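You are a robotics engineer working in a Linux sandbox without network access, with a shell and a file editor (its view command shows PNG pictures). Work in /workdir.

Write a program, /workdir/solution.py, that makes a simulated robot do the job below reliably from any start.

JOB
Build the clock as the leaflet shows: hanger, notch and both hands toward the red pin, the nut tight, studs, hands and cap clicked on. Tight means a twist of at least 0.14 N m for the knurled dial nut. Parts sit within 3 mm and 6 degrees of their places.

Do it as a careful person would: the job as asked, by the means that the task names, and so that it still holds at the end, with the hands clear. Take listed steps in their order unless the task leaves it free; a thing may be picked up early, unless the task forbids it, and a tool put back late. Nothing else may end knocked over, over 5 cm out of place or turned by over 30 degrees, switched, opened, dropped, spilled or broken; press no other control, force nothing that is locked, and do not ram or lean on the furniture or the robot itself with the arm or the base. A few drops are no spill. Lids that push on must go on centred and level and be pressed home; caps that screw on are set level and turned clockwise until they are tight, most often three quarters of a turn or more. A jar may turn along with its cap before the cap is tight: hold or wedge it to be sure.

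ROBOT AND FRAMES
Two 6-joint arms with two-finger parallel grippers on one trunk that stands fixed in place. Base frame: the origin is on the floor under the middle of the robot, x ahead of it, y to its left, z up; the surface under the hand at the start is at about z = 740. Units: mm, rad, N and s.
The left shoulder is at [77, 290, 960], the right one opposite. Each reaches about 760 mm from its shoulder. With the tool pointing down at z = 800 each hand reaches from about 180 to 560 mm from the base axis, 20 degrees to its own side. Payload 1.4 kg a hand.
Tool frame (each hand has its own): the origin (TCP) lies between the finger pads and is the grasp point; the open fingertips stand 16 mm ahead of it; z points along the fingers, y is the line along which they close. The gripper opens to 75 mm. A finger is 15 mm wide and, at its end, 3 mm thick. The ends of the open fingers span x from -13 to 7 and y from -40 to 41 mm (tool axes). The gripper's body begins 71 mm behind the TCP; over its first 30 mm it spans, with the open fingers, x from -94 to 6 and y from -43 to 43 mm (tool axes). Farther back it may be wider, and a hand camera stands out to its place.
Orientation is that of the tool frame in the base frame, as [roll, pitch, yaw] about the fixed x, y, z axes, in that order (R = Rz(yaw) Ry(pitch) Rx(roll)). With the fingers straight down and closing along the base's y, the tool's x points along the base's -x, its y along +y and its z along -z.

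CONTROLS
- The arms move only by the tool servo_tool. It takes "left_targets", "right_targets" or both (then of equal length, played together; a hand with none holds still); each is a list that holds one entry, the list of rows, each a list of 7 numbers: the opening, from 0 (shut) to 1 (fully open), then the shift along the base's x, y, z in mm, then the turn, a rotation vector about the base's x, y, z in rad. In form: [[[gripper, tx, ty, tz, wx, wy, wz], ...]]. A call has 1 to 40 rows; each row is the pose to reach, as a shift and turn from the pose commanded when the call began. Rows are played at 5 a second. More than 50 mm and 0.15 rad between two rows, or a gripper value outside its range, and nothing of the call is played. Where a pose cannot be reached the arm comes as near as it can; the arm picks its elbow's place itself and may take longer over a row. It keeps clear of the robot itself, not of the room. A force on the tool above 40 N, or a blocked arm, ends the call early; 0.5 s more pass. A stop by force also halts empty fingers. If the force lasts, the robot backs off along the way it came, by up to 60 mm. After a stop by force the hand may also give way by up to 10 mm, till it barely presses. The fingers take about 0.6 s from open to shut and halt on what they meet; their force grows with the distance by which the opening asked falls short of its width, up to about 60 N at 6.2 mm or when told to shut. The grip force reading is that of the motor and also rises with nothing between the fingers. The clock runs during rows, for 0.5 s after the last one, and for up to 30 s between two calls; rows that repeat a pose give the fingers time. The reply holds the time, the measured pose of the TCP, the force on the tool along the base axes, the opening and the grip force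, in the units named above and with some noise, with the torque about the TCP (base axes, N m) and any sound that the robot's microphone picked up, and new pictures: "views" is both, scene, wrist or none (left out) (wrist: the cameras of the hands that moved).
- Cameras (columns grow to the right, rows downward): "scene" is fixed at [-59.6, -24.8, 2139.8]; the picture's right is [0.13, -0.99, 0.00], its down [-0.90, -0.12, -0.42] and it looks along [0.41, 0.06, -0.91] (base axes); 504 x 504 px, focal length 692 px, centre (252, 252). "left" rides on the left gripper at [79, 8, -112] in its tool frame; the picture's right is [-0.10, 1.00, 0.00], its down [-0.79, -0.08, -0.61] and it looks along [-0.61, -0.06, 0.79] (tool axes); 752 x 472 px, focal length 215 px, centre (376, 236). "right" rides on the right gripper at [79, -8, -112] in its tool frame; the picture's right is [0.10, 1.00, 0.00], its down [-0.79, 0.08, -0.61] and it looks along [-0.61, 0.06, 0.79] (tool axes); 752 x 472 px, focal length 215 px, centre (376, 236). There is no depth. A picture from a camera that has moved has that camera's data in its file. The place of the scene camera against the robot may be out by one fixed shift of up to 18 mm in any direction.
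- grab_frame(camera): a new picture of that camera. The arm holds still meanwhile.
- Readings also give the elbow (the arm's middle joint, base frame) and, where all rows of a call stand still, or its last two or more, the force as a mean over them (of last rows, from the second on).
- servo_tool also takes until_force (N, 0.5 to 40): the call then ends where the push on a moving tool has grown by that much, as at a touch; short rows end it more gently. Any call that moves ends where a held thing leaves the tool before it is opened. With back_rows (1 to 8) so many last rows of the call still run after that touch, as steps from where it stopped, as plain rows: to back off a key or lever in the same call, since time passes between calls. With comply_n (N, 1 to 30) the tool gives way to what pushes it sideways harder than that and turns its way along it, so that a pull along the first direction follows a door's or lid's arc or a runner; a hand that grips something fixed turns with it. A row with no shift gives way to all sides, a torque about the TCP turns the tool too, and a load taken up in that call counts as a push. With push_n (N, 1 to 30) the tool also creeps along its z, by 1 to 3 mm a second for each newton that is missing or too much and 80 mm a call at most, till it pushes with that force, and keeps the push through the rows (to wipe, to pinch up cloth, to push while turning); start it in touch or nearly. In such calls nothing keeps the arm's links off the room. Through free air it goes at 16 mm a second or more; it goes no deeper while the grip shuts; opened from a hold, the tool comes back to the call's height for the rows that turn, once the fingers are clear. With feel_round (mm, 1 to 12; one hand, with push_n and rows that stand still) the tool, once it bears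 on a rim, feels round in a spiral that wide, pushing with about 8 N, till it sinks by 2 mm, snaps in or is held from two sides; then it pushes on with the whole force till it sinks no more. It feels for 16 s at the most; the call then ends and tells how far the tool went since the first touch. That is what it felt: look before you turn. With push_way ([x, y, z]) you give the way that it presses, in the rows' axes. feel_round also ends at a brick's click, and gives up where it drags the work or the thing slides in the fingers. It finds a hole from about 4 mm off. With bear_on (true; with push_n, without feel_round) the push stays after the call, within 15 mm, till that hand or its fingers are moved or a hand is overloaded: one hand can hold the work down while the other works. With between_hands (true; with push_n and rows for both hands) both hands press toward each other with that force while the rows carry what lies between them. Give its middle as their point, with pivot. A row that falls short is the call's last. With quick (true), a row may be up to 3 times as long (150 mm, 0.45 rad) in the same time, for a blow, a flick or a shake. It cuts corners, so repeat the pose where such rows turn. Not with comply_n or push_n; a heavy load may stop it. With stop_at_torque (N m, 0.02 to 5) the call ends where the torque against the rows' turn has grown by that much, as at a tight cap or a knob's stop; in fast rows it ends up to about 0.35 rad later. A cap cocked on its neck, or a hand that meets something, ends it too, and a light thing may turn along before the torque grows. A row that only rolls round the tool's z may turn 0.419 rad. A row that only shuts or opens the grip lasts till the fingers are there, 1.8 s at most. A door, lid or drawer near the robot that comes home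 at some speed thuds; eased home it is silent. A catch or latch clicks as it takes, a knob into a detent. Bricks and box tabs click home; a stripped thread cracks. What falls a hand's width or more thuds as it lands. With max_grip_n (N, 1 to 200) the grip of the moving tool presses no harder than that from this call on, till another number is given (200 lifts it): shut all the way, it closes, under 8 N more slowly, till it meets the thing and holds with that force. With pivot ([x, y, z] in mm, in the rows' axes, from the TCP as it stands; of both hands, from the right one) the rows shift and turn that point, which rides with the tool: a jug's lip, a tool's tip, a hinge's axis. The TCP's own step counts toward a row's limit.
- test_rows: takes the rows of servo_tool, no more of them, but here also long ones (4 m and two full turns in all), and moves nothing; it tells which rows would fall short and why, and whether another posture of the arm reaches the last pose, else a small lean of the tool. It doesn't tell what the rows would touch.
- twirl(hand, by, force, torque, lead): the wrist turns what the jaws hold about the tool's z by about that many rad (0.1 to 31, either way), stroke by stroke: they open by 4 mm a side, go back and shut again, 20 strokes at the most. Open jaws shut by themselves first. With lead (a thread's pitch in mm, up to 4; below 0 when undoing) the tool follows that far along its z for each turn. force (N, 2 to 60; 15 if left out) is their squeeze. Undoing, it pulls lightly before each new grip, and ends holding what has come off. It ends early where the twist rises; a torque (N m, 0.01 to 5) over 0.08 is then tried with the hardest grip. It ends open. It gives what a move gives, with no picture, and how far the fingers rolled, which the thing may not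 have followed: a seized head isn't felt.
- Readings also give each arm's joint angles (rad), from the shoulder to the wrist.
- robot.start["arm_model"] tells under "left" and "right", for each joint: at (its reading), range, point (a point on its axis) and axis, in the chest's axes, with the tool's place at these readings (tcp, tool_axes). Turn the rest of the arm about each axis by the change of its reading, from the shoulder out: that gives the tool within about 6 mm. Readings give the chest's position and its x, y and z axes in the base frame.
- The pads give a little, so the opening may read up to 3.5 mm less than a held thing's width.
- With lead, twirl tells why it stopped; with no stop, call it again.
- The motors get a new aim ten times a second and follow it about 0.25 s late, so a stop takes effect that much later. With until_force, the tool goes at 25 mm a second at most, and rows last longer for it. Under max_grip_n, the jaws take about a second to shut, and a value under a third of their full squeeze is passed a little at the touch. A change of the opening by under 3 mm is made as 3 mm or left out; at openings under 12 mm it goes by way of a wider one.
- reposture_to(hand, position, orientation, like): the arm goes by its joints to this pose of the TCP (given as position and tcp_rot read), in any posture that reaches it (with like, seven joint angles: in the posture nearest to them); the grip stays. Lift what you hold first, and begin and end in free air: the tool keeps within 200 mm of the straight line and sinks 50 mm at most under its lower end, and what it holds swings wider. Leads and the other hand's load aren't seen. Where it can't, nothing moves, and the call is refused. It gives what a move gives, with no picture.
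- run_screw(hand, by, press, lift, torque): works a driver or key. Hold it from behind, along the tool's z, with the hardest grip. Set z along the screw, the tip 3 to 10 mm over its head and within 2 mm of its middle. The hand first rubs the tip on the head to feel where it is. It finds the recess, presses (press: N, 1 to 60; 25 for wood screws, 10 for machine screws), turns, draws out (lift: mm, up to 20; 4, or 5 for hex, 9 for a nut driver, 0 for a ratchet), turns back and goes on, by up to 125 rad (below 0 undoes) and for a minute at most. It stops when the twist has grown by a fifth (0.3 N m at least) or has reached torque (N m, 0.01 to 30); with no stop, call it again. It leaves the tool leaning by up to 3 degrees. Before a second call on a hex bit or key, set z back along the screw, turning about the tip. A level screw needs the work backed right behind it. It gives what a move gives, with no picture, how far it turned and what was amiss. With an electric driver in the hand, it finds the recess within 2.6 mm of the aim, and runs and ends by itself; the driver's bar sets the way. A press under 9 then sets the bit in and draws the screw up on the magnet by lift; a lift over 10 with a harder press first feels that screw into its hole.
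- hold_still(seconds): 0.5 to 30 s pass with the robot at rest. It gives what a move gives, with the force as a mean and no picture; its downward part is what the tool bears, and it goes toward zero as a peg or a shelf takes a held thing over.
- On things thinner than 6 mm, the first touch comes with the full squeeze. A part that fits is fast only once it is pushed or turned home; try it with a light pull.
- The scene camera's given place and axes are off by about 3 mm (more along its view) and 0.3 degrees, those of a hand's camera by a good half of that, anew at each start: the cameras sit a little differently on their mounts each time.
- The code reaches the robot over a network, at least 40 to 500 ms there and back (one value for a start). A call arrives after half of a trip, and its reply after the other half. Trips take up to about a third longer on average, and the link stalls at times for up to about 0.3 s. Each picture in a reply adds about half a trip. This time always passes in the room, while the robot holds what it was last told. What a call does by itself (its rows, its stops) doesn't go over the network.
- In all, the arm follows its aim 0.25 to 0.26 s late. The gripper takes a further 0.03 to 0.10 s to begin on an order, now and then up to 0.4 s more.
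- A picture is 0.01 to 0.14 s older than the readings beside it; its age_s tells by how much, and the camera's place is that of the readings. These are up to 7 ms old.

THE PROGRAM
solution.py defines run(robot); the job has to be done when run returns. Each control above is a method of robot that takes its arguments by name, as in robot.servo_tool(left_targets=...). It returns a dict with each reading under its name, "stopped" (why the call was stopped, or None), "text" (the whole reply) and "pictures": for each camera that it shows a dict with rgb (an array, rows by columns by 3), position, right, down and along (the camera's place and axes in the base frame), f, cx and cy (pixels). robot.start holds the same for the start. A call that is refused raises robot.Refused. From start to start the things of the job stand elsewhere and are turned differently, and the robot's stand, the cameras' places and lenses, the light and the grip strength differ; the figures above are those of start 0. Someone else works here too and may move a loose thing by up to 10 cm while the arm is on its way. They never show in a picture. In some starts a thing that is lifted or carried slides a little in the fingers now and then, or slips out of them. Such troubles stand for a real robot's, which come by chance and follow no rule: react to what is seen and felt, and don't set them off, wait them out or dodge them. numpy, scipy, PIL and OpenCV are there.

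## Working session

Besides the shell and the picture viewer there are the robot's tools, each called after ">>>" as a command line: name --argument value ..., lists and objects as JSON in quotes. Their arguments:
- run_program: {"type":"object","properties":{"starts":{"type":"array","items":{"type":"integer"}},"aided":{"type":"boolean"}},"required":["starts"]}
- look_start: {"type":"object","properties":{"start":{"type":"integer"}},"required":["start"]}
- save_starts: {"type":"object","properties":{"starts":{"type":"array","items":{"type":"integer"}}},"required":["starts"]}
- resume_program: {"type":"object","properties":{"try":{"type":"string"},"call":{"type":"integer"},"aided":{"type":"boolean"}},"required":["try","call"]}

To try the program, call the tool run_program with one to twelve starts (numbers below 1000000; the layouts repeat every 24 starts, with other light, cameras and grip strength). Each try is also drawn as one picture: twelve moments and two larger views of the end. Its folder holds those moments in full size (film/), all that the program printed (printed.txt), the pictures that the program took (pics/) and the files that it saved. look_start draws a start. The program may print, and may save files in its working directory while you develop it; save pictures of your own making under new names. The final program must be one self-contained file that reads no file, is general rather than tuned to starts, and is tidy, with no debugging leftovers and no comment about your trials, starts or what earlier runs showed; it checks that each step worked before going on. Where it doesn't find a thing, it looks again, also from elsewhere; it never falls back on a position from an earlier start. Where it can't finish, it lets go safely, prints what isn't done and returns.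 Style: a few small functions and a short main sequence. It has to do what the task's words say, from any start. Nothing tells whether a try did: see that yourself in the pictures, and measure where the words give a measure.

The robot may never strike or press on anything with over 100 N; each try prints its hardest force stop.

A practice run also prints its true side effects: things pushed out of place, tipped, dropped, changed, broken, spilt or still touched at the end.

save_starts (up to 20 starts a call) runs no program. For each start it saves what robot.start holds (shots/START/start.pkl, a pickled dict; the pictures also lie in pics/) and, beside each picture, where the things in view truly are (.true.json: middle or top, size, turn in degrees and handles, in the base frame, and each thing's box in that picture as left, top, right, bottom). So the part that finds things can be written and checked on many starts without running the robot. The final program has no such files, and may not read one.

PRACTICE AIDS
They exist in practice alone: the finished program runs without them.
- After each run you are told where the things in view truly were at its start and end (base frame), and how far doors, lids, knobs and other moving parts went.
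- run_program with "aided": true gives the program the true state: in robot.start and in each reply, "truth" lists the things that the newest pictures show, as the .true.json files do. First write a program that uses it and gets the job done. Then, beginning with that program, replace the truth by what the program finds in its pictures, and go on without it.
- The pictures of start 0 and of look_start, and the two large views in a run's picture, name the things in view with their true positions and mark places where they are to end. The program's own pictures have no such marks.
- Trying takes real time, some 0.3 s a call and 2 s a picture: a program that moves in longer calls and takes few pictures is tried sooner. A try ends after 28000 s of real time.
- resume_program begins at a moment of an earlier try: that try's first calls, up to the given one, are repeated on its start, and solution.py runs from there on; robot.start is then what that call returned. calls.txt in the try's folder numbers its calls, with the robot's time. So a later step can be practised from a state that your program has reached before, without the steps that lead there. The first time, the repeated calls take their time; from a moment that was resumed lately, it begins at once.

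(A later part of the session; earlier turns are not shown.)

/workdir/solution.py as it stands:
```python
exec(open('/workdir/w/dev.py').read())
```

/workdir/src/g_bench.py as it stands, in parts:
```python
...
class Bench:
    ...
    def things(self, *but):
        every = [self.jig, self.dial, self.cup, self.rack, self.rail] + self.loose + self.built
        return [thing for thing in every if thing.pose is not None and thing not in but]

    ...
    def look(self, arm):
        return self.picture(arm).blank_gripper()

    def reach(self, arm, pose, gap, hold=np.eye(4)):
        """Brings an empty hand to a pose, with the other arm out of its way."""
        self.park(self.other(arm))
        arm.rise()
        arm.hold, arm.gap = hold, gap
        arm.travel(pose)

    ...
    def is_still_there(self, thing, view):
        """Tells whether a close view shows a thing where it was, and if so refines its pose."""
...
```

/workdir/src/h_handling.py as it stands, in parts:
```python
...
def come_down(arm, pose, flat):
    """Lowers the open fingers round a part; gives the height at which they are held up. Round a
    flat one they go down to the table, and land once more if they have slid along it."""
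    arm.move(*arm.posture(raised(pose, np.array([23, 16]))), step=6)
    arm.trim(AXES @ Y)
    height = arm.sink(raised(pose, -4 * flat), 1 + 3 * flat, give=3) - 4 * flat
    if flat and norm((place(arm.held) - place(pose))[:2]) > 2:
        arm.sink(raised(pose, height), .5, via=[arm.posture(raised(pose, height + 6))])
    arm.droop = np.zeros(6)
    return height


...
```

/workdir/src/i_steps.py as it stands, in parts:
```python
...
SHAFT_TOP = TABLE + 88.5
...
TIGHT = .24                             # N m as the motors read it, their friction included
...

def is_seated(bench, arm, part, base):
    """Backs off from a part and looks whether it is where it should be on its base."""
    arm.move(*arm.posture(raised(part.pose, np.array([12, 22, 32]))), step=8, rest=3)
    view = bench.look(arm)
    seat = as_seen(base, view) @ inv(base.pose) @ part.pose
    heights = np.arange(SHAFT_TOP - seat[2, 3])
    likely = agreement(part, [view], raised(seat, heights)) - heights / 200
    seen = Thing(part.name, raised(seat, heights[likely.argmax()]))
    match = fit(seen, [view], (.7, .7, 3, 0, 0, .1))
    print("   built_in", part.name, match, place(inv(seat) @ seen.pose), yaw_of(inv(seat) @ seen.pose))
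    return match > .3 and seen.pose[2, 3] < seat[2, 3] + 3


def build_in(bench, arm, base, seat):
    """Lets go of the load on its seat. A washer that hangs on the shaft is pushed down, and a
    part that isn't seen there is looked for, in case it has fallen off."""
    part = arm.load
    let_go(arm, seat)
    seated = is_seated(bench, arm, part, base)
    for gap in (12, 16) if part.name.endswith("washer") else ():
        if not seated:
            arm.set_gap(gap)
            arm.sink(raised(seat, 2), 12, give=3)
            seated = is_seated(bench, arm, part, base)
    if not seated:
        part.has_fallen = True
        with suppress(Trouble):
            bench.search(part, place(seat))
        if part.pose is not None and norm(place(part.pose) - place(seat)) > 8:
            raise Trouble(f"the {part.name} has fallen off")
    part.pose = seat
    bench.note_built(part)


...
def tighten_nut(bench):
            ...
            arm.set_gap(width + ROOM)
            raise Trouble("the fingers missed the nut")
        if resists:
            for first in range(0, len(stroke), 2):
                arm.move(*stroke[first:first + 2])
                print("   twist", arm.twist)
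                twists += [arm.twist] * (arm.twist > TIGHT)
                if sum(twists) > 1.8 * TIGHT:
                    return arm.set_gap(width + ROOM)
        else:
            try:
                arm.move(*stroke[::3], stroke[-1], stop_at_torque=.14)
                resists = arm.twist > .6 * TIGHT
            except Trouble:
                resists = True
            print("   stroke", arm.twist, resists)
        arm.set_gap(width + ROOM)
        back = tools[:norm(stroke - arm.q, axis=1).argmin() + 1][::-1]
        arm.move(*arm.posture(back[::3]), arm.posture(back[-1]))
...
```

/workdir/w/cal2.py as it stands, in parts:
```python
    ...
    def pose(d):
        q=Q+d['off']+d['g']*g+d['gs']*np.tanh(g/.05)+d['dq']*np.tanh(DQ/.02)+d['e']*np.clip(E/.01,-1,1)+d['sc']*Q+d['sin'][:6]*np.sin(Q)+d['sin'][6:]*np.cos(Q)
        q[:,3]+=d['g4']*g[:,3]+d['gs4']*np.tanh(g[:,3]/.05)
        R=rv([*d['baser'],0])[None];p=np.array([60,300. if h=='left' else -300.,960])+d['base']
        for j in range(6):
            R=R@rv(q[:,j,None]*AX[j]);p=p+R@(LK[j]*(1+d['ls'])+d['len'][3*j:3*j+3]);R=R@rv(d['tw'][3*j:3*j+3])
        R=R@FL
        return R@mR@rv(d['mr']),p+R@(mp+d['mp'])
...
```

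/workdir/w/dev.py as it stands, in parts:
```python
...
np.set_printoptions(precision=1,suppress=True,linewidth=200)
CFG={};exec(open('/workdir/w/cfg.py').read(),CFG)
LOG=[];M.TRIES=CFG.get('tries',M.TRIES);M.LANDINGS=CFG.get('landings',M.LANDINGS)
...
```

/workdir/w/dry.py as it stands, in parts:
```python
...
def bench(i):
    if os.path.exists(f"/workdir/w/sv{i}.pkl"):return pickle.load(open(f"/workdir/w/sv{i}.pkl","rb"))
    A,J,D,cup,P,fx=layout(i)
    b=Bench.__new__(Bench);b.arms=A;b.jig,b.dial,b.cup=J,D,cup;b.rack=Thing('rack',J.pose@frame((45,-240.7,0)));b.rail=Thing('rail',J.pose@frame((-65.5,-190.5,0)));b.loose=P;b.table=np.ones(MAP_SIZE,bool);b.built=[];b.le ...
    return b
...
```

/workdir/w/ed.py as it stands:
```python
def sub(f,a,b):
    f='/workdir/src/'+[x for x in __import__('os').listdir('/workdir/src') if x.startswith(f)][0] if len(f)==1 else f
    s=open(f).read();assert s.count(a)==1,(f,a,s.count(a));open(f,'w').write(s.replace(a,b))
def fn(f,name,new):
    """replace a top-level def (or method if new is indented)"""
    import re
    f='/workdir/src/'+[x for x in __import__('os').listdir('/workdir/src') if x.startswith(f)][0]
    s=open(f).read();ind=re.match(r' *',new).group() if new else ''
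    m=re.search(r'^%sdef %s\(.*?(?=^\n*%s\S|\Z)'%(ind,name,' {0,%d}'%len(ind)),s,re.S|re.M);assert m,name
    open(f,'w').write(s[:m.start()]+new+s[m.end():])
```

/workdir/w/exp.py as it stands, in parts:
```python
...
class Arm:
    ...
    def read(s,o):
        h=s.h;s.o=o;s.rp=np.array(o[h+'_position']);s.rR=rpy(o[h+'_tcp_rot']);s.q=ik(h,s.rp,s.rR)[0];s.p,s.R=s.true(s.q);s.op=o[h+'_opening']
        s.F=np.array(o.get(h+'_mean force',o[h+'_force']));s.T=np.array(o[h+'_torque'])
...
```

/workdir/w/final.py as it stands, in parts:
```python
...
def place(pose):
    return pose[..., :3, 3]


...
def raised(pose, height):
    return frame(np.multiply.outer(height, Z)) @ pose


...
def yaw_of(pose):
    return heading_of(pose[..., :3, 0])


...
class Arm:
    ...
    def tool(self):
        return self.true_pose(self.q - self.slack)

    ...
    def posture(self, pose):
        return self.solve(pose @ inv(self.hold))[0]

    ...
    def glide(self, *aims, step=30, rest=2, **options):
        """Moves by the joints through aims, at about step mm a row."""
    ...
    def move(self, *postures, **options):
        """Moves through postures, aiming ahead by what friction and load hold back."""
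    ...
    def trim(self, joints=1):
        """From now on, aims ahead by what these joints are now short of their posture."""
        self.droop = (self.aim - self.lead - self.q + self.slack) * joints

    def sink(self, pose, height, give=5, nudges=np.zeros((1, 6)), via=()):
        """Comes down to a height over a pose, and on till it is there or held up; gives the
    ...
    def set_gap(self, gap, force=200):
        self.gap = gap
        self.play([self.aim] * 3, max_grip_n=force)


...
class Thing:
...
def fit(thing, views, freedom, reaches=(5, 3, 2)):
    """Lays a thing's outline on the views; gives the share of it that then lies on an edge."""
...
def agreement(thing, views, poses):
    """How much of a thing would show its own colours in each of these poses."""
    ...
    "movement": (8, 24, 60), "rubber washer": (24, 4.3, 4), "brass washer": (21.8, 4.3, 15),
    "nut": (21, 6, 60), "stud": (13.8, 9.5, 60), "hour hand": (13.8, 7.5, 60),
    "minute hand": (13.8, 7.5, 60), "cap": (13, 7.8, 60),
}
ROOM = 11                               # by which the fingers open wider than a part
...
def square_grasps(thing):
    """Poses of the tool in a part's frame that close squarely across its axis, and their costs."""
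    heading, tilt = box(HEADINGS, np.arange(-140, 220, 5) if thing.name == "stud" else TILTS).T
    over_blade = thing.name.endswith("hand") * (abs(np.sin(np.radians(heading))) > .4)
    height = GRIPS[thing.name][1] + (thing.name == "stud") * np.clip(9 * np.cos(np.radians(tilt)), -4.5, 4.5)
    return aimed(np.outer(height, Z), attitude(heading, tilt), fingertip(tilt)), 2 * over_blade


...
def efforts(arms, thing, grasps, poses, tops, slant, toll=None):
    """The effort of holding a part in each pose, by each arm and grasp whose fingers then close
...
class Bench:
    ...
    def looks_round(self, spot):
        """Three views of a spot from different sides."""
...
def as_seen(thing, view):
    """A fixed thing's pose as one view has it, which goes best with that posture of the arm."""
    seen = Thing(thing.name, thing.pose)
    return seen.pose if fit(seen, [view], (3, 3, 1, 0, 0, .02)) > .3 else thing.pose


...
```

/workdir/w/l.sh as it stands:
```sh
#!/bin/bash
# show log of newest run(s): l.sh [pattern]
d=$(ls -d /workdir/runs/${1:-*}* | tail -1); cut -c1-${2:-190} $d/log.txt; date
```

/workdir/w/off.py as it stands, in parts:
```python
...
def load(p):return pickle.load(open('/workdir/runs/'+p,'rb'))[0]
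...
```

View /workdir/w/a.png

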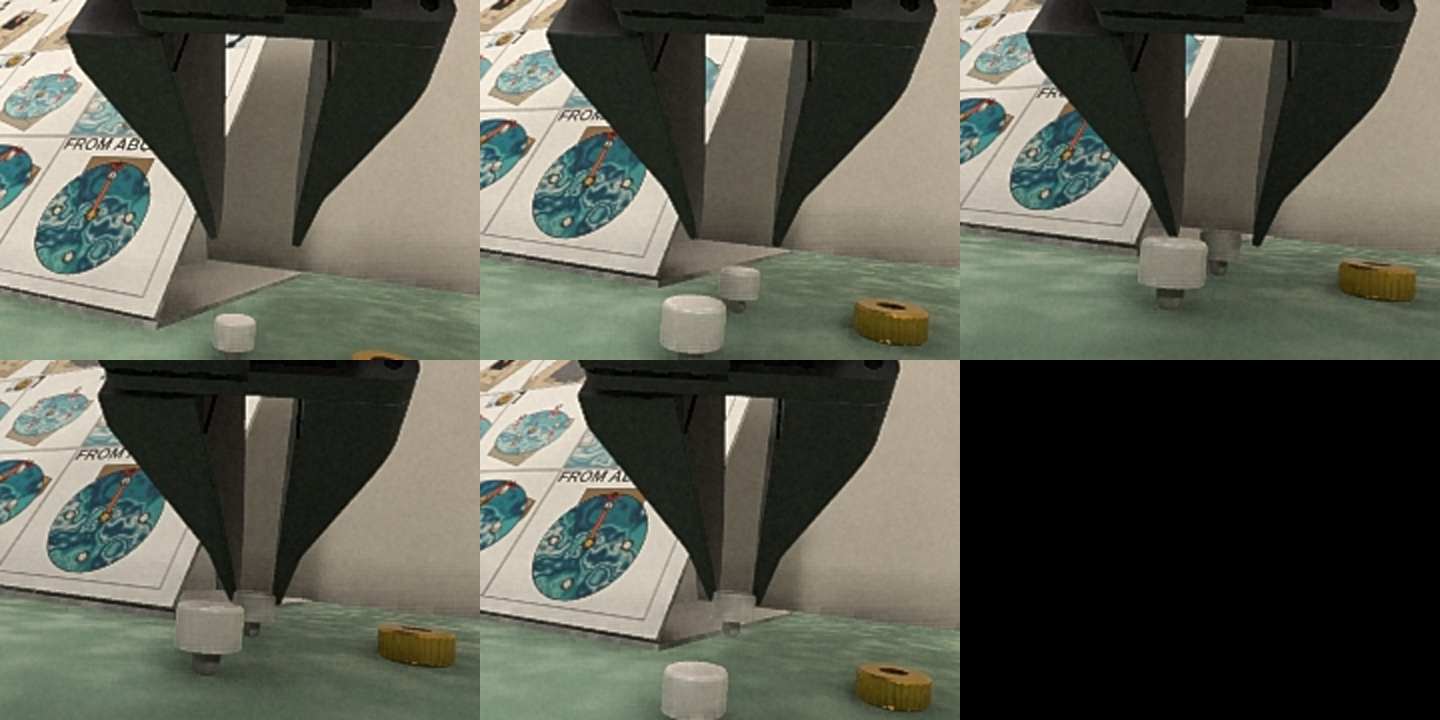

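```bash
cd /workdir; cat w/ed.py; python3 - <<'E'
exec(open('w/ed.py').read())
sub('f','np.clip(9 * np.cos(np.radians(tilt)), -4.5, 4.5)','np.clip(9 * np.cos(np.radians(tilt)), -3, 3)')
sub('f','"hour hand": (13.8, 7.5, 60)','"hour hand": (13.8, 7, 60)')
sub('f','"minute hand": (13.8, 7.5, 60), "cap": (13, 7.8, 60)','"minute hand": (13.8, 7, 60), "cap": (13, 7, 60)')
sub('h','''    if flat and norm((place(arm.held) - place(pose))[:2]) > 2:
        arm.sink(raised(pose, height), .5, via=[arm.posture(raised(pose, height + 6))])
''','''    off = place(arm.held) - place(pose)
    if flat and norm(off[:2]) > 2:
        arm.sink(raised(pose, height), .5, via=[arm.posture(raised(pose, height + 6))])
    elif not flat and height < 1 and norm(off) > 1.5:
        arm.trim()
        arm.move(arm.posture(pose))
''')
sub('h','''Round a
    flat one they go down to the table, and land once more if they have slid along it."""''','''Round a
    flat one they go down to the table. If they end up off their place, they go for it once more."""''')
E
cat > w/cfg.py <<'E'
until=2;tries=1;resume='074_start26/ck2.pkl'
def extra(M,b,R,log):
    import numpy as np,cv2
    for rep in range(2):
      for t in [p for p in b.loose if p.name in('stud','cap','nut','hour hand','minute hand')]:
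        tops=b.tops(b.things(t));grasps,costs=M.square_grasps(t)
        e=M.efforts(b.arms,t,grasps,t.pose[None],tops,.08)[0]+costs+np.random.RandomState(rep).rand(2,len(grasps))*2
        k,g=np.unravel_index(e.argmin(),e.shape);arm=b.arms[k];g=grasps[g]
        b.reach(arm,M.raised(t.pose,30),M.GRIPS[t.name][0]+11,M.inv(g))
        b.is_still_there(t,b.look(arm))
        h=M.come_down(arm,t.pose,False)
        log('   RESULT',t.name,M.place(arm.held)-M.place(t.pose),'tilt %.0f'%np.degrees(np.arcsin(-arm.tool[2,0])))
E
```

```text
def sub(f,a,b):
    f='/workdir/src/'+[x for x in __import__('os').listdir('/workdir/src') if x.startswith(f)][0] if len(f)==1 else f
    s=open(f).read();assert s.count(a)==1,(f,a,s.count(a));open(f,'w').write(s.replace(a,b))
def fn(f,name,new):
    """replace a top-level def (or method if new is indented)"""
    import re
    f='/workdir/src/'+[x for x in __import__('os').listdir('/workdir/src') if x.startswith(f)][0]
    s=open(f).read();ind=re.match(r' *',new).group() if new else ''
    m=re.search(r'^%sdef %s\(.*?(?=^\n*%s\S|\Z)'%(ind,name,' {0,%d}'%len(ind)),s,re.S|re.M);assert m,name
    open(f,'w').write(s[:m.start()]+new+s[m.end():])
```

>>> resume_program --try "074_start26" --call 74 --aided true

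```text
start 26: the program ran to its end; ended at 454 s after 103 calls; force stops 0; side effects: none; picture: runs/076_start26/film.png
truly, at the start (base frame, mm): clock movement middle [382.0, 207.0, 769.0], turned -147.0 degrees; poured dial middle [575.0, 235.0, 795.0], turned -125.0 degrees; rubber washer middle [405.0, -72.0, 741.0], turned -155.0 degrees; brass washer middle [354.0, -180.0, 741.0], turned -173.0 degrees; knurled dial nut middle [743.0, -293.0, 744.0], turned -12.0 degrees; hour stud middle [492.0, -200.0, 747.0], turned -72.0 degrees; hour stud middle [392.0, -348.0, 747.0], turned -153.0 degrees; short hour hand middle [494.0, 274.0, 744.0], turned 88.0 degrees; long minute hand middle [645.0, 122.0, 744.0], turned 137.0 degrees
truly, at the end (base frame, mm): clock movement middle [382.0, 207.0, 769.0], turned -147.0 degrees; poured dial middle [600.0, 148.0, 774.0], turned -114.0 degrees; rubber washer middle [405.0, -72.0, 741.0], turned -155.0 degrees; brass washer middle [354.0, -180.0, 741.0], turned -173.0 degrees; knurled dial nut middle [743.0, -293.0, 744.0], turned -12.0 degrees; hour stud middle [492.0, -200.0, 747.0], turned -72.0 degrees; hour stud middle [392.0, -348.0, 747.0], turned -153.0 degrees; hour stud middle [739.0, -244.0, 747.0], turned -104.0 degrees; hour stud middle [687.0, -255.0, 747.0], turned -155.0 degrees; short hour hand middle [494.0, 274.0, 744.0], turned 88.0 degrees; centre cap middle [537.0, -195.0, 745.0], turned 151.0 degrees
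END at step 2 of 15 calls 177 time 453.8 real 118
```

```bash
cd /workdir; w/l.sh 076 150
```

```text
77   still True [666.8 149.6 740. ] yaw -132.55 TRUE [645.0, 122.0, 744.0] yaw 137.0 tilt 0
79     sink l [-24.7  10.5  14. ] F [2.3, -1.2, 3.6]
   RESULT minute hand [-24.7  10.5  14. ] tilt -31
82   still False [512.1 275.7 740. ] yaw 178.10 TRUE [494.0, 274.0, 744.0] yaw 88.0 tilt 0
84     sink l [-19.4  37.3   4.4] F [-15.5, -2.6, 21.8]
   RESULT hour hand [-19.4  37.3   4.4] tilt -13
88   still True [ 741.7 -291.3  740. ] yaw 0.00 TRUE [743.0, -293.0, 744.0] yaw -12.0 tilt 0
91     sink r [ 1.   2.4 -0.4] F [-0.2, -0.5, 1.4]
   RESULT nut [-0.6 -3.  -1.6] tilt 55
95   still True [ 538.4 -192.2  740. ] yaw 0.00 TRUE [537.0, -195.0, 745.0] yaw 151.0 tilt 0
98     sink r [-0.9  1.   0.1] F [-0.6, 0.3, 0.9]
   RESULT cap [-0.9  1.   0.1] tilt 35
101   still True [ 687.1 -252.5  740. ] yaw 0.00 TRUE [687.0, -255.0, 747.0] yaw -155.0 tilt 0
104     sink r [ 0. -1.  0.] F [0.4, 1.5, 0.0]
   RESULT stud [ 0. -1.  0.] tilt 45
107   still True [ 396.  -347.6  740. ] yaw 0.00 TRUE [392.0, -348.0, 747.0] yaw -153.0 tilt 0
110     sink r [-1.1 -0.6 -0.3] F [0.2, -0.3, 0.6]
   RESULT stud [-1.1 -0.6 -0.3] tilt 30
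113   still True [ 492.9 -197.2  740. ] yaw 0.00 TRUE [492.0, -200.0, 747.0] yaw -72.0 tilt 0
115     sink r [-1.6  0.8  0.6] F [-0.9, 0.0, 0.9]
   RESULT stud [1.1 0.3 0. ] tilt 25
119   still True [ 739.1 -241.6  740. ] yaw 0.00 TRUE [739.0, -244.0, 747.0] yaw -104.0 tilt 0
122     sink r [ 1.8 -0.8  0.3] F [-1.7, 0.4, 0.9]
   RESULT stud [-1.6  1.1 -3.5] tilt 55
127   still False [666.8 149.6 740. ] yaw -132.55 TRUE [651.0, 115.0, 744.0] yaw 148.0 tilt 0
129     sink l [-20.9  16.7  32.4] F [-1.7, 0.2, 9.4]
   RESULT minute hand [-20.9  16.7  32.4] tilt -35
132   still False [512.1 275.7 740. ] yaw 178.10 TRUE [494.0, 274.0, 744.0] yaw 88.0 tilt 0
134     sink l [-19.   37.9   4.3] F [-14.8, -2.4, 20.6]
   RESULT hour hand [-19.   37.9   4.3] tilt -13
138   still True [ 741.4 -291.4  740. ] yaw 0.00 TRUE [743.0, -293.0, 744.0] yaw -12.0 tilt 0
142     sink r [ 0.8  1.9 -1.2] F [-2.7, 0.7, 0.7]
   RESULT nut [ 0.8 -0.3  1.2] tilt 55
146   still False [ 538.4 -192.2  740. ] yaw 0.00 TRUE [537.0, -195.0, 745.0] yaw 151.0 tilt 0
149     sink r [2.  1.7 0.7] F [-0.9, -0.8, 0.9]
   RESULT cap [-0.6 -0.9 -0.8] tilt 55
153   still True [ 688.1 -252.   740. ] yaw 0.00 TRUE [687.0, -255.0, 747.0] yaw -155.0 tilt 0
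156     sink r [-1.4 -1.4  0.3] F [-1.5, 0.4, 0.7]
   RESULT stud [1.7 0.6 1.3] tilt 45
160   still True [ 395.7 -348.   740. ] yaw 0.00 TRUE [392.0, -348.0, 747.0] yaw -153.0 tilt 0
163     sink r [-0.7 -0.3  0. ] F [0.0, 1.1, 0.5]
   RESULT stud [-0.7 -0.3  0. ] tilt 30
166   still True [ 493.3 -198.1  740. ] yaw 0.00 TRUE [492.0, -200.0, 747.0] yaw -72.0 tilt 0
168     sink r [-0.7  0.4  0.6] F [-0.2, 0.5, 1.1]
   RESULT stud [-0.7  0.4  0.6] tilt 25
171   still True [ 739.3 -241.3  740. ] yaw 0.00 TRUE [739.0, -244.0, 747.0] yaw -104.0 tilt 0
174     sink r [ 1.7 -1.3  0.4] F [0.0, -0.1, 1.4]
   RESULT stud [-1.1  0.  -2.8] tilt 55
## END at step 2 of 15 calls 177 time 453.80 real 118
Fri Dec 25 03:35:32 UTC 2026
```

```bash
cd /workdir; python3 - <<'E'
exec(open('w/ed.py').read())
sub('h','''        arm.trim()
        arm.move(arm.posture(pose))
''','''        arm.glide(arm.aim + arm.posture(pose) - arm.q + arm.slack)
''')
sub('/workdir/w/cfg.py',"'nut','hour hand','minute hand')","'nut')")
E
```

```text
(no output)
```

>>> resume_program --try "074_start26" --call 74 --aided true

```text
start 26: the program ran to its end; ended at 366 s after 82 calls; force stops 0; side effects: none; picture: runs/077_start26/film.png
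truly, at the start (base frame, mm): clock movement middle [382.0, 207.0, 769.0], turned -147.0 degrees; poured dial middle [575.0, 235.0, 795.0], turned -125.0 degrees; rubber washer middle [405.0, -72.0, 741.0], turned -155.0 degrees; brass washer middle [354.0, -180.0, 741.0], turned -173.0 degrees; knurled dial nut middle [743.0, -293.0, 744.0], turned -12.0 degrees; hour stud middle [492.0, -200.0, 747.0], turned -72.0 degrees; hour stud middle [392.0, -348.0, 747.0], turned -153.0 degrees; short hour hand middle [494.0, 274.0, 744.0], turned 88.0 degrees; long minute hand middle [645.0, 122.0, 744.0], turned 137.0 degrees
truly, at the end (base frame, mm): clock movement middle [382.0, 207.0, 769.0], turned -147.0 degrees; poured dial middle [575.0, 235.0, 795.0], turned -125.0 degrees; rubber washer middle [405.0, -72.0, 741.0], turned -155.0 degrees; brass washer middle [354.0, -180.0, 741.0], turned -173.0 degrees; knurled dial nut middle [743.0, -293.0, 744.0], turned -12.0 degrees; hour stud middle [492.0, -200.0, 747.0], turned -72.0 degrees; hour stud middle [392.0, -348.0, 747.0], turned -153.0 degrees; hour stud middle [739.0, -244.0, 747.0], turned -104.0 degrees; hour stud middle [687.0, -255.0, 747.0], turned -155.0 degrees; short hour hand middle [494.0, 274.0, 744.0], turned 88.0 degrees; long minute hand middle [645.0, 122.0, 744.0], turned 137.0 degrees; centre cap middle [537.0, -195.0, 745.0], turned 151.0 degrees
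END at step 2 of 15 calls 156 time 366.0 real 84
```

```bash
cd /workdir; w/l.sh 077 150
```

```text
76   still True [ 741.9 -289.8  740. ] yaw 0.00 TRUE [743.0, -293.0, 744.0] yaw -12.0 tilt 0
78     sink r [ 1.2 -3.4  0.4] F [-3.6, 0.3, 0.0]
   RESULT nut [-0.1  0.4 -1.1] tilt 55
82   still True [ 538.1 -192.6  740. ] yaw 0.00 TRUE [537.0, -195.0, 745.0] yaw 151.0 tilt 0
85     sink r [-1.7  1.7 -0.4] F [-0.2, 0.4, 0.6]
   RESULT cap [-1.5  1.5 -1. ] tilt 35
89   still True [ 688. -252.  740.] yaw 0.00 TRUE [687.0, -255.0, 747.0] yaw -155.0 tilt 0
93     sink r [ 2.4 -1.6  0.6] F [-2.1, -0.3, 0.7]
   RESULT stud [ 1.1 -0.3 -1. ] tilt 45
97   still True [ 395.8 -347.7  740. ] yaw 0.00 TRUE [392.0, -348.0, 747.0] yaw -153.0 tilt 0
99     sink r [-0.9 -0.4 -0.8] F [0.1, -1.3, 1.3]
   RESULT stud [-0.9 -0.4 -0.8] tilt 30
102   still True [ 493.4 -198.8  740. ] yaw 0.00 TRUE [492.0, -200.0, 747.0] yaw -72.0 tilt 0
106     sink r [0.4 1.1 0.6] F [-0.3, 0.4, 1.7]
   RESULT stud [0.4 1.1 0.6] tilt 25
109   still True [ 739.5 -240.5  740. ] yaw 0.00 TRUE [739.0, -244.0, 747.0] yaw -104.0 tilt 0
113     sink r [ 1.7  0.  -1.7] F [-0.8, -0.3, 2.3]
   RESULT stud [-0.8 -0.1 -2.9] tilt 55
117   still True [ 741.9 -290.9  740. ] yaw 0.00 TRUE [743.0, -293.0, 744.0] yaw -12.0 tilt 0
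120     sink r [-1.2 -0.3 -1.3] F [-2.9, -0.5, 1.2]
   RESULT nut [ 0.4 -0.4 -0.1] tilt 55
124   still False [ 538.1 -192.6  740. ] yaw 0.00 TRUE [537.0, -195.0, 745.0] yaw 151.0 tilt 0
127     sink r [3.1 2.  0.6] F [-0.3, 0.0, 1.2]
   RESULT cap [ 0.6  1.4 -1.2] tilt 50
131   still True [ 687.8 -252.6  740. ] yaw 0.00 TRUE [687.0, -255.0, 747.0] yaw -155.0 tilt 0
133     sink r [-1.4 -1.1 -1.7] F [0.7, -1.2, 0.0]
   RESULT stud [-0.4 -1.5  0. ] tilt 45
137   still True [ 396.  -348.3  740. ] yaw 0.00 TRUE [392.0, -348.0, 747.0] yaw -153.0 tilt 0
140     sink r [-1.2 -0.1 -0.8] F [0.5, 0.0, 0.9]
   RESULT stud [-1.2 -0.1 -0.8] tilt 30
143   still True [ 493.1 -198.1  740. ] yaw 0.00 TRUE [492.0, -200.0, 747.0] yaw -72.0 tilt 0
146     sink r [-0.4  0.9 -1.2] F [-0.2, 0.1, 0.7]
   RESULT stud [-0.6  0.9 -1.6] tilt 25
150   still True [ 739.  -240.8  740. ] yaw 0.00 TRUE [739.0, -244.0, 747.0] yaw -104.0 tilt 0
153     sink r [ 1.1 -1.4  0.3] F [2.1, -0.6, -0.4]
   RESULT stud [-0.  -1.4 -1.5] tilt 55
## END at step 2 of 15 calls 156 time 366.00 real 84
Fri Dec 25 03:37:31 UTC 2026
```

```bash
cd /workdir; for r in 074_start39 074_start26 073_start51 072_start36 069_start32; do echo $r; grep "twist\|stroke" runs/$r/log.txt | awk '{ if ($2=="stroke") printf "S%s%s ", $3, substr($4,1,1); else printf "%s ", $3}' | fold -w 220; echo; done
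```

```text
074_start39
S-0.02T 0.03 -0.01 0.02 0.04 0.05 0.05 0.07 0.06 0.02 0.03 0.05 0.09 0.04 0.04 0.02 0.04 0.02 0.03 0.07 0.04 0.05 0.03 0.02 0.03 0.06 0.06 0.05 0.03 0.03 0.06 0.02 0.01 0.04 0.09 0.02 0.02 0.06 0.07 0.07 0.04 0.04 0.06 0
.03 0.07 0.06 0.04 -0.01 0.06 0.05 0.05 0.07 0.05 0.03 0.05 0.07 0.04 0.04 0.05 0.04 0.07 0.02 0.04 0.01 0.05 0.08 0.00 0.06 0.06 0.02 0.04 0.08 0.09 0.09 -0.01 0.05 0.03 0.04 0.04 0.06 0.05 0.01 0.02 0.04 0.03 0.07 0.04
 0.01 0.01 0.06 0.04 0.06 0.06 0.04 0.04 0.03 0.05 0.00 0.09 0.06 0.01 0.04 0.05 0.04 0.03 -0.02 0.05 0.04 0.06 0.02 0.01 0.02 0.03 0.02 0.02 0.05 0.07 0.06 0.04 0.04 0.01 0.04 0.05 0.03 0.00 0.06 0.06 0.02 0.00 0.03 0.0
5 0.06 0.01 0.04 0.03 0.04 0.05 0.07 0.03 0.04 0.03 0.06 0.04 0.02 0.05 0.03 0.04 0.07 0.07 0.05 0.04 0.04 0.05 0.03 0.04 0.06 0.08 0.05 0.03 0.03 0.02 0.04 0.04 0.06 0.05 0.07 0.06 0.06 0.07 0.04 0.03 0.04 0.04 0.02 0.0
4 0.07 0.02 0.03 0.05 0.00 0.03 0.08 0.04 0.08 0.06 0.06 0.04 0.01 0.04 0.08 0.06 0.03 0.01 0.02 0.06 0.03 0.04 0.01 0.04 0.06 0.07 0.06 0.05 0.04 0.05 0.03 0.06 0.03 0.01 0.04 0.07 0.07 0.11 0.15 0.26 0.31 
074_start26
S0.01F S0.02F S-0.03F S0.08F S0.02F S0.02F S0.03F S0.03F S0.08F S0.01F S0.05F S0.05F S0.04F S0.04F S0.02F S0.07F S-0.01T 0.11 0.16 0.25 0.34 
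073_start51
S0.04F S0.05F S0.03F S0.04F S0.07F S0.10F S0.04F S0.06F S0.01F S0.03F S0.06F S0.04F S0.06F S-0.01F S0.04F S0.05F S-0.10T 0.12 0.21 0.21 0.31 0.43 
072_start36
S0.00F S0.08F S0.03F S0.05F S0.05F S0.00F S0.00F S0.00F S0.03F S0.02F S0.04F S0.03F S0.02F S0.06F S0.03T 0.13 0.17 0.29 0.44 
069_start32
S0.03F S0.03F S0.06F S0.01F S0.04F S0.01F S0.02F S0.04F S0.03F S0.04F S0.04F S0.04F S0.05F S0.06F S-0.02T 0.18 0.22 0.33 0.47 
```

```bash
cd /workdir; python3 - <<'E'
exec(open('w/ed.py').read())
sub('h','arm.glide(arm.aim + arm.posture(pose) - arm.q + arm.slack)','arm.glide(arm.aim + arm.posture(raised(pose, 1)) - arm.q + arm.slack)')
sub('i','''                    return arm.set_gap(width + ROOM)
        else:''','''                    return arm.set_gap(width + ROOM)
            resists = arm.twist > .5 * TIGHT
        else:''')
fn('i','is_seated','''def is_on_seat(part, base, view):
    """Tells whether a view shows a part where it should be on its base."""
    seat = as_seen(base, view) @ inv(base.pose) @ part.pose
    heights = np.arange(SHAFT_TOP - seat[2, 3])
    likely = agreement(part, [view], raised(seat, heights)) - heights / 200
    seen = Thing(part.name, raised(seat, heights[likely.argmax()]))
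    match = fit(seen, [view], (.7, .7, 3, 0, 0, .1))
    print("   built_in", part.name, match, place(inv(seat) @ seen.pose), yaw_of(inv(seat) @ seen.pose))
    return match > .3 and seen.pose[2, 3] < seat[2, 3] + 3


def is_seated(bench, arm, part, base):
    """Backs off from a part and looks at it."""
    arm.move(*arm.posture(raised(part.pose, np.array([12, 22, 32]))), step=8, rest=3)
    return is_on_seat(part, base, bench.look(arm))
''')
sub('i','''    if not seated:
        part.has_fallen = True''','''    if not (seated or any(is_on_seat(part, base, view) for view in bench.looks_round(place(seat)))):
        part.has_fallen = True''')
E
sed -n '/^def is_on_seat/,/^def leave/p' src/i_steps.py; cat w/build.py; python3 w/build.py; echo 'until=99;tries=3' > w/cfg.py; cp solution.py w/solution_dev.py; cp w/final.py solution.py; python3 -c "import ast;ast.parse(open('solution.py').read())"; wc solution.py
```

```text
def is_on_seat(part, base, view):
    """Tells whether a view shows a part where it should be on its base."""
    seat = as_seen(base, view) @ inv(base.pose) @ part.pose
    heights = np.arange(SHAFT_TOP - seat[2, 3])
    likely = agreement(part, [view], raised(seat, heights)) - heights / 200
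    seen = Thing(part.name, raised(seat, heights[likely.argmax()]))
    match = fit(seen, [view], (.7, .7, 3, 0, 0, .1))
    print("   built_in", part.name, match, place(inv(seat) @ seen.pose), yaw_of(inv(seat) @ seen.pose))
    return match > .3 and seen.pose[2, 3] < seat[2, 3] + 3


def is_seated(bench, arm, part, base):
    """Backs off from a part and looks at it."""
    arm.move(*arm.posture(raised(part.pose, np.array([12, 22, 32]))), step=8, rest=3)
    return is_on_seat(part, base, bench.look(arm))


def build_in(bench, arm, base, seat):
    """Lets go of the load on its seat. A washer that hangs on the shaft is pushed down, and a
    part that isn't seen there is looked for, in case it has fallen off."""
    part = arm.load
    let_go(arm, seat)
    seated = is_seated(bench, arm, part, base)
    for gap in (12, 16) if part.name.endswith("washer") else ():
        if not seated:
            arm.set_gap(gap)
            arm.sink(raised(seat, 2), 12, give=3)
            seated = is_seated(bench, arm, part, base)
    if not (seated or any(is_on_seat(part, base, view) for view in bench.looks_round(place(seat)))):
        part.has_fallen = True
        with suppress(Trouble):
            bench.search(part, place(seat))
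        if part.pose is not None and norm(place(part.pose) - place(seat)) > 8:
            raise Trouble(f"the {part.name} has fallen off")
    part.pose = seat
    bench.note_built(part)


def leave_clicked(bench, arm, seat):
import glob,re
s=''.join(open(f).read() for f in sorted(glob.glob('/workdir/src/*.py')))
s=re.sub(r'^ *print\("   (?:[^\n]*,\n)?[^\n]*\n','',s,flags=re.M)
open('/workdir/w/final.py','w').write(s);compile(s,'final','exec')
print(len(s.split('\n')),'lines; prints:',re.findall(r'print\(.*',s),'long:',[k+1 for k,l in enumerate(s.split('\n')) if len(l)>110])
1674 lines; prints: ['print(things, margin=0):', 'print(others)', 'print(trouble)', 'print("Not done: " + ", ".join(name for name, _ in to_do) if to_do else "The clock is built.")'] long: []
 1673  9813 78163 solution.py
```

>>> run_program --starts '[25]'

```text
start 25: the program ran to its end; ended at 1851 s after 593 calls; force stops 0; side effects: none; picture: runs/078_start25/film.png
truly, at the start (base frame, mm): clock movement middle [448.0, 269.0, 769.0], turned -179.0 degrees; poured dial middle [625.0, 335.0, 795.0], turned -125.0 degrees; rubber washer middle [405.0, -10.0, 741.0], turned -151.0 degrees; brass washer middle [417.0, -90.0, 741.0], turned 150.0 degrees; knurled dial nut middle [607.0, -251.0, 744.0], turned 29.0 degrees; hour stud middle [415.0, 165.0, 747.0], turned -145.0 degrees; hour stud middle [477.0, -3.0, 747.0], turned -29.0 degrees; hour stud middle [536.0, -261.0, 747.0], turned -98.0 degrees; hour stud middle [396.0, -280.0, 747.0], turned 159.0 degrees; short hour hand middle [454.0, 391.0, 744.0], turned -115.0 degrees; long minute hand middle [681.0, 236.0, 744.0], turned -49.0 degrees; centre cap middle [397.0, -214.0, 745.0], turned -32.0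 degrees
truly, at the end (base frame, mm): clock movement middle [581.0, 100.0, 799.0], turned -90.0 degrees; poured dial middle [570.0, 100.0, 792.0], turned -90.0 degrees; brass washer middle [570.0, 100.0, 796.0], turned -179.0 degrees; knurled dial nut middle [570.0, 100.0, 801.0], turned -48.0 degrees; hour stud middle [570.0, 166.0, 797.0], turned -154.0 degrees; hour stud middle [636.0, 99.0, 797.0], turned 94.0 degrees; hour stud middle [504.0, 100.0, 797.0], turned -87.0 degrees; hour stud middle [570.0, 34.0, 797.0], turned 179.0 degrees; short hour hand middle [458.0, 406.0, 744.0], turned -132.0 degrees; long minute hand middle [681.0, 236.0, 744.0], turned -49.0 degrees; centre cap middle [397.0, -214.0, 745.0], turned -32.0 degrees
the stud doesn't find its seat
the stud doesn't find its seat
the fingers don't get down to the hour hand
the fingers don't get down to the hour hand
the fingers don't get down to the hour hand
the fingers don't get down to the hour hand
the fingers don't get down to the hour hand
the fingers don't get down to the hour hand
Not done: the hour hand, the minute hand, the cap
```

View /workdir/runs/078_start25/film.png

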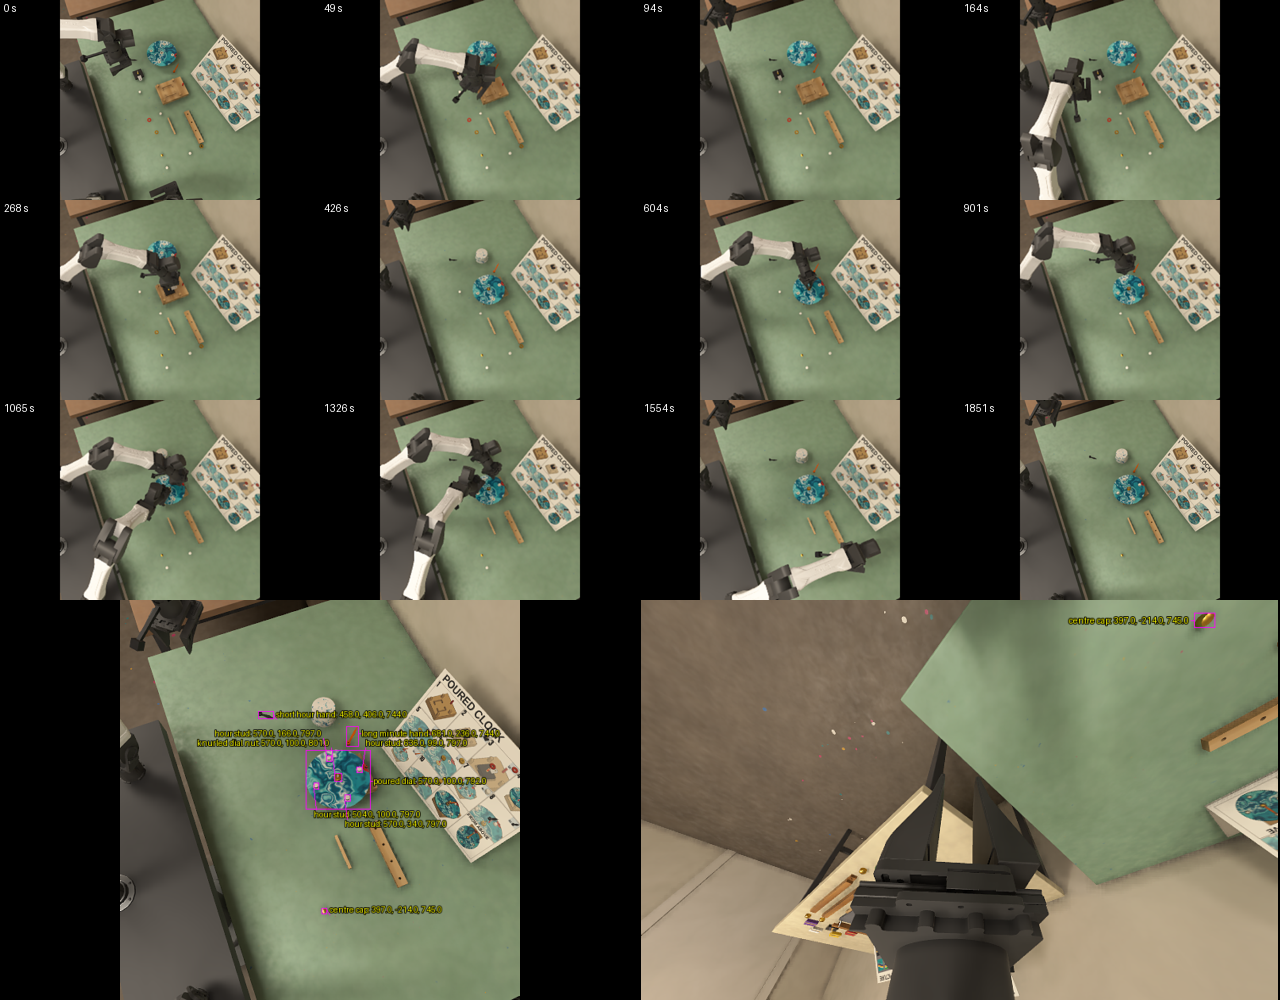

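```bash
cd /workdir; ls runs/078_start25/pics/*.png | xargs -n1 basename | tail -50 | tr '\n' ' '; tail -100 runs/078_start25/calls.txt | grep -n grab | tr '\n' ' '
```

```text
164_right.png 183_right.png 188_left.png 199_left.png 208_left.png 213_right.png 221_right.png 235_right.png 240_left.png 242_left.png 333_left.png 339_left.png 354_left.png 361_left.png 424_left.png 427_right.png 429_right.png 431_right.png 435_left.png 438_left.png 440_left.png 444_right.png 446_right.png 448_right.png 451_left.png 459_left.png 472_right.png 479_right.png 539_right.png 541_right.png 543_right.png 545_right.png 547_right.png 554_right.png 570_right.png 577_right.png 600_left.png 611_left.png 613_left.png 618_left.png 620_left.png 625_left.png 627_left.png 632_left.png 634_left.png 639_left.png 642_left.png 647_left.png 649_left.png 654_left.png 2:495 1587.0 s grab_frame 17:510 1637.2 s grab_frame 24:517 1654.9 s grab_frame 46:539 1723.4 s grab_frame 57:550 1744.0 s grab_frame 59:552 1748.5 s grab_frame 64:557 1761.5 s grab_frame 66:559 1765.8 s grab_frame 71:564 1778.4 s grab_frame 73:566 1782.7 s grab_frame 78:571 1795.3 s grab_frame 80:573 1799.8 s grab_frame 85:578 1812.9 s grab_frame 87:580 1817.1 s grab_frame 92:585 1829.8 s grab_frame 94:587 1834.0 s grab_frame 99:592 1846.7 s grab_frame 
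```

```bash
cd /workdir; python3 -c "
import cv2,numpy as np
ims=[cv2.imread(f'runs/078_start25/pics/{k}_left.png') for k in (600,611,613,618,620,654)]
ims=[i[::-1,::-1] for i in ims]
cv2.imwrite('w/a.png',np.vstack([np.hstack(ims[:2]),np.hstack(ims[2:4]),np.hstack(ims[4:])]))"; sed -n 534,560p runs/078_start25/calls.txt; cat runs/078_start25/pics/600_left.json; ls runs/078_start25
```

```text
534 1708.7 s servo_tool
535 1709.5 s reposture_to
536 1711.1 s servo_tool
537 1718.7 s servo_tool
538 1723.3 s servo_tool
539 1723.4 s grab_frame
540 1725.4 s servo_tool
541 1730.4 s servo_tool
542 1731.8 s servo_tool
543 1733.0 s servo_tool
544 1734.2 s servo_tool
545 1735.4 s servo_tool
546 1736.8 s servo_tool
547 1738.1 s servo_tool
548 1741.5 s servo_tool
549 1743.9 s servo_tool
550 1744.0 s grab_frame
551 1748.4 s servo_tool
552 1748.5 s grab_frame
553 1750.4 s servo_tool
554 1755.0 s servo_tool
555 1758.4 s servo_tool
556 1761.4 s servo_tool
557 1761.5 s grab_frame
558 1765.7 s servo_tool
559 1765.8 s grab_frame
560 1767.8 s servo_tool
{"position": [349.7, 457.2, 864.4], "right": [0.5215, 0.8441, 0.1248], "down": [0.1428, -0.2306, 0.9625], "along": [0.8412, -0.4842, -0.2407], "f": 215.2, "cx": 376.0, "cy": 236.0, "age_s": 0.052}calls.txt
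film
film.png
pics
printed.txt
solution.py
```

View /workdir/w/a.png

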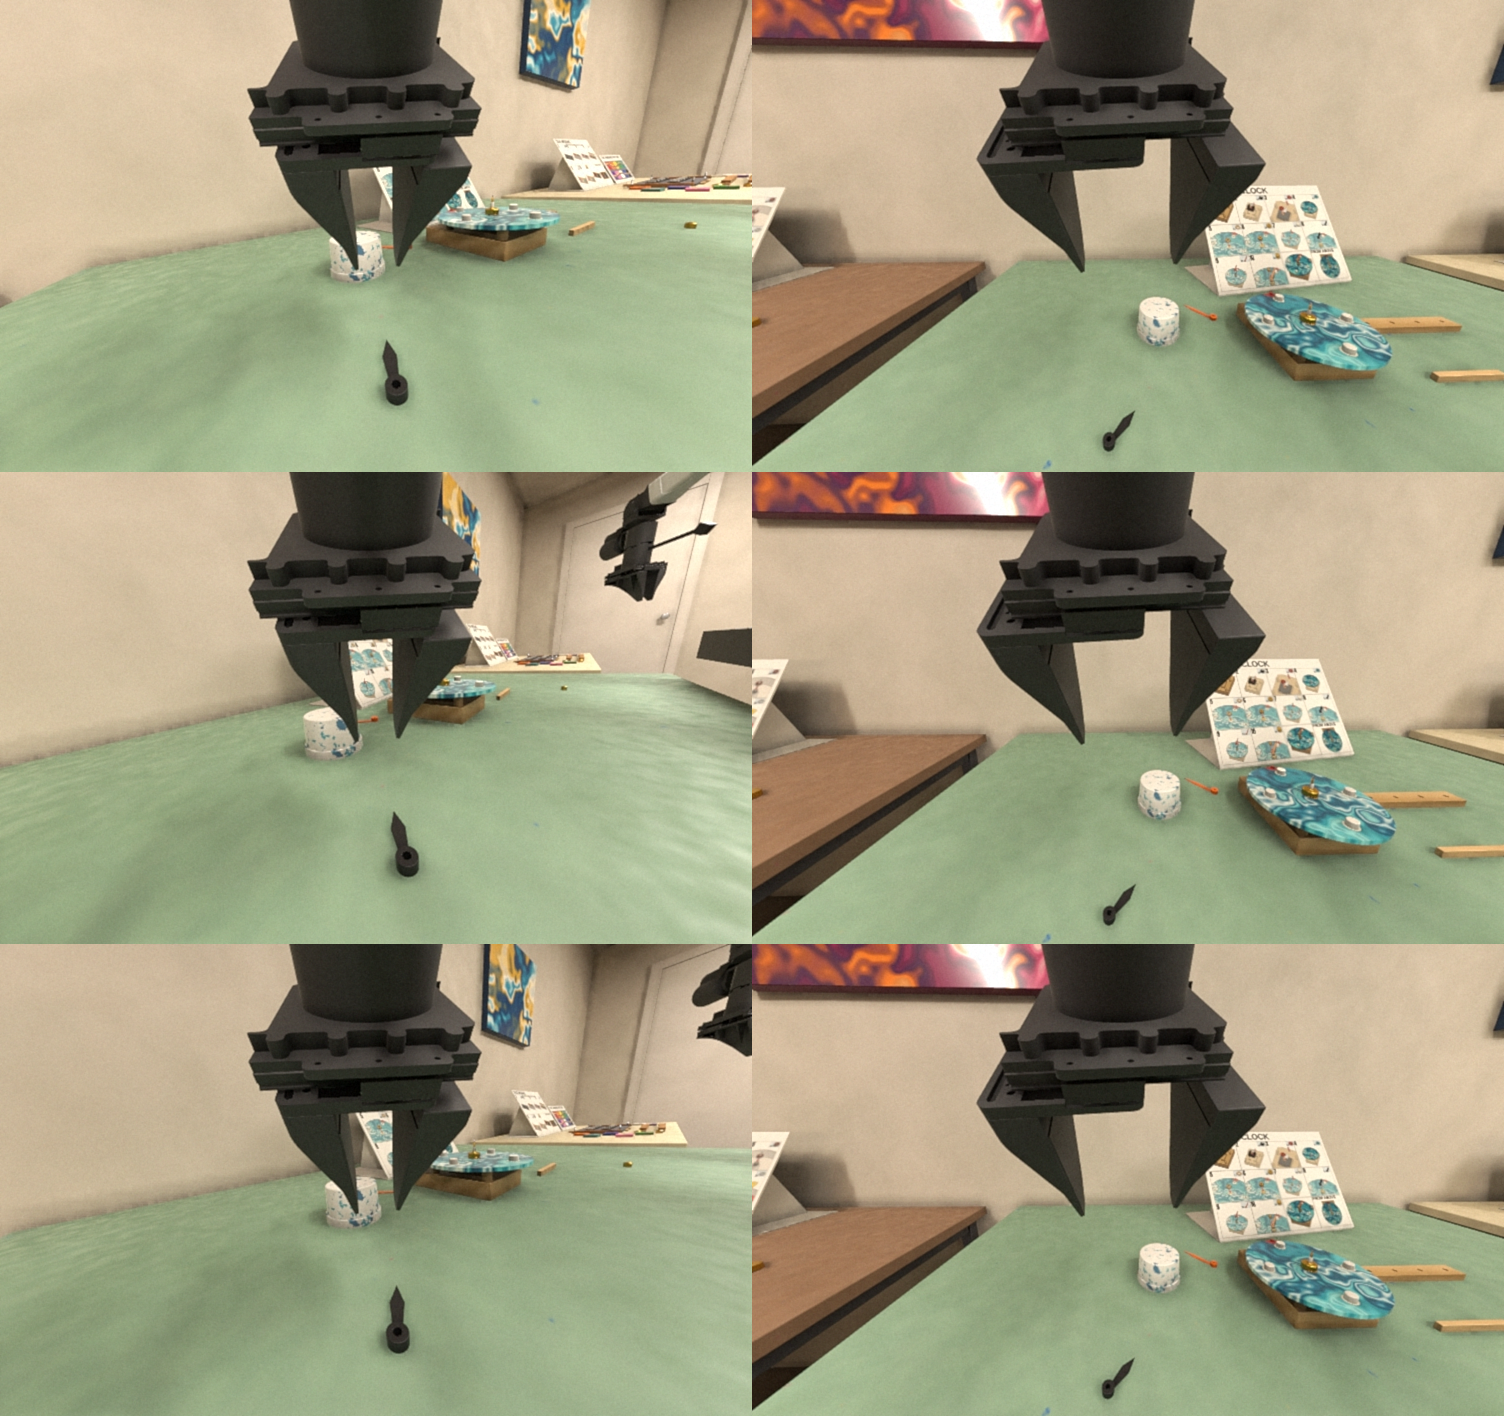

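```bash
cd /workdir/runs/078_start25; for f in pics/*_left.json; do python3 -c "
import json,sys;d=json.load(open('$f'));print('$f'[5:8],d['position'],d['along'])"; done | awk 'NR<8 || NR>22'; grep -n "reposture\|test_rows" calls.txt | tr '\n' ' '
```

```text
000 [238.3, 243.7, 1091.1] [0.6133, -0.0565, -0.7878]
006 [228.1, 479.4, 1069.2] [0.5311, 0.451, -0.7173]
009 [282.5, 419.1, 1016.6] [0.2226, 0.431, -0.8745]
011 [346.1, 535.4, 1006.7] [0.8303, -0.0792, -0.5516]
014 [240.4, 415.0, 1001.7] [0.9319, -0.0322, -0.3612]
017 [453.6, 259.3, 995.9] [0.7327, 0.2893, -0.6161]
020 [515.7, 342.8, 948.7] [0.6347, -0.6965, -0.3348]
153 [434.0, 471.0, 866.4] [0.4939, -0.7836, -0.3768]
188 [342.5, 9.4, 845.8] [0.5296, -0.7677, -0.3609]
199 [454.1, 154.9, 917.1] [0.8447, -0.3875, -0.3693]
208 [454.7, 153.1, 902.5] [0.8421, -0.3915, -0.3709]
240 [517.4, 252.7, 999.5] [0.3042, -0.9057, -0.2952]
242 [442.4, 159.3, 881.1] [0.8902, -0.4414, -0.1119]
333 [296.5, 217.5, 852.3] [0.8394, -0.3918, -0.3767]
339 [465.7, 238.6, 892.0] [0.7612, -0.5293, -0.3746]
354 [377.9, 89.9, 830.6] [0.6927, -0.6938, -0.197]
361 [521.4, 176.8, 868.8] [0.8095, -0.5487, -0.209]
424 [556.4, 102.9, 937.1] [-0.4551, -0.7966, -0.3979]
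435 [376.3, 86.5, 830.8] [0.6926, -0.6927, -0.2012]
438 [556.1, 103.3, 937.3] [-0.4515, -0.7966, -0.402]
440 [386.4, 34.7, 955.9] [0.7001, -0.4582, -0.5477]
451 [488.6, -15.4, 913.7] [-0.5173, -0.1531, -0.842]
459 [519.9, 178.6, 855.4] [0.8226, -0.5572, -0.1133]
600 [349.7, 457.2, 864.4] [0.8412, -0.4842, -0.2407]
611 [270.1, 406.5, 1015.8] [0.9713, -0.0454, -0.2333]
613 [383.6, 505.5, 864.5] [0.6516, -0.7173, -0.2468]
618 [270.6, 405.8, 1013.7] [0.9731, -0.0447, -0.2261]
620 [367.1, 488.9, 865.6] [0.7664, -0.5951, -0.242]
625 [270.9, 402.6, 1014.1] [0.9727, -0.0404, -0.2286]
627 [367.1, 489.0, 864.6] [0.7659, -0.5957, -0.2419]
632 [268.5, 405.2, 1014.9] [0.9722, -0.0403, -0.2308]
634 [381.1, 506.3, 863.1] [0.6566, -0.7136, -0.2442]
639 [270.1, 406.0, 1014.4] [0.9733, -0.0466, -0.2246]
642 [368.3, 489.9, 867.7] [0.7635, -0.5977, -0.2445]
647 [269.3, 405.6, 1017.2] [0.9728, -0.0394, -0.2283]
649 [368.4, 491.0, 863.7] [0.7662, -0.5944, -0.2444]
654 [270.8, 404.5, 1017.3] [0.9727, -0.0434, -0.2282]
1:1 0.8 s reposture_to 2:2 1.6 s reposture_to 283:283 840.5 s reposture_to 292:292 862.9 s test_rows 313:313 920.6 s test_rows 355:355 1114.5 s reposture_to 358:358 1119.6 s reposture_to 405:405 1262.8 s test_rows 425:425 1319.5 s test_rows 496:496 1587.3 s test_rows 518:518 1655.2 s test_rows 535:535 1709.5 s reposture_to 
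```

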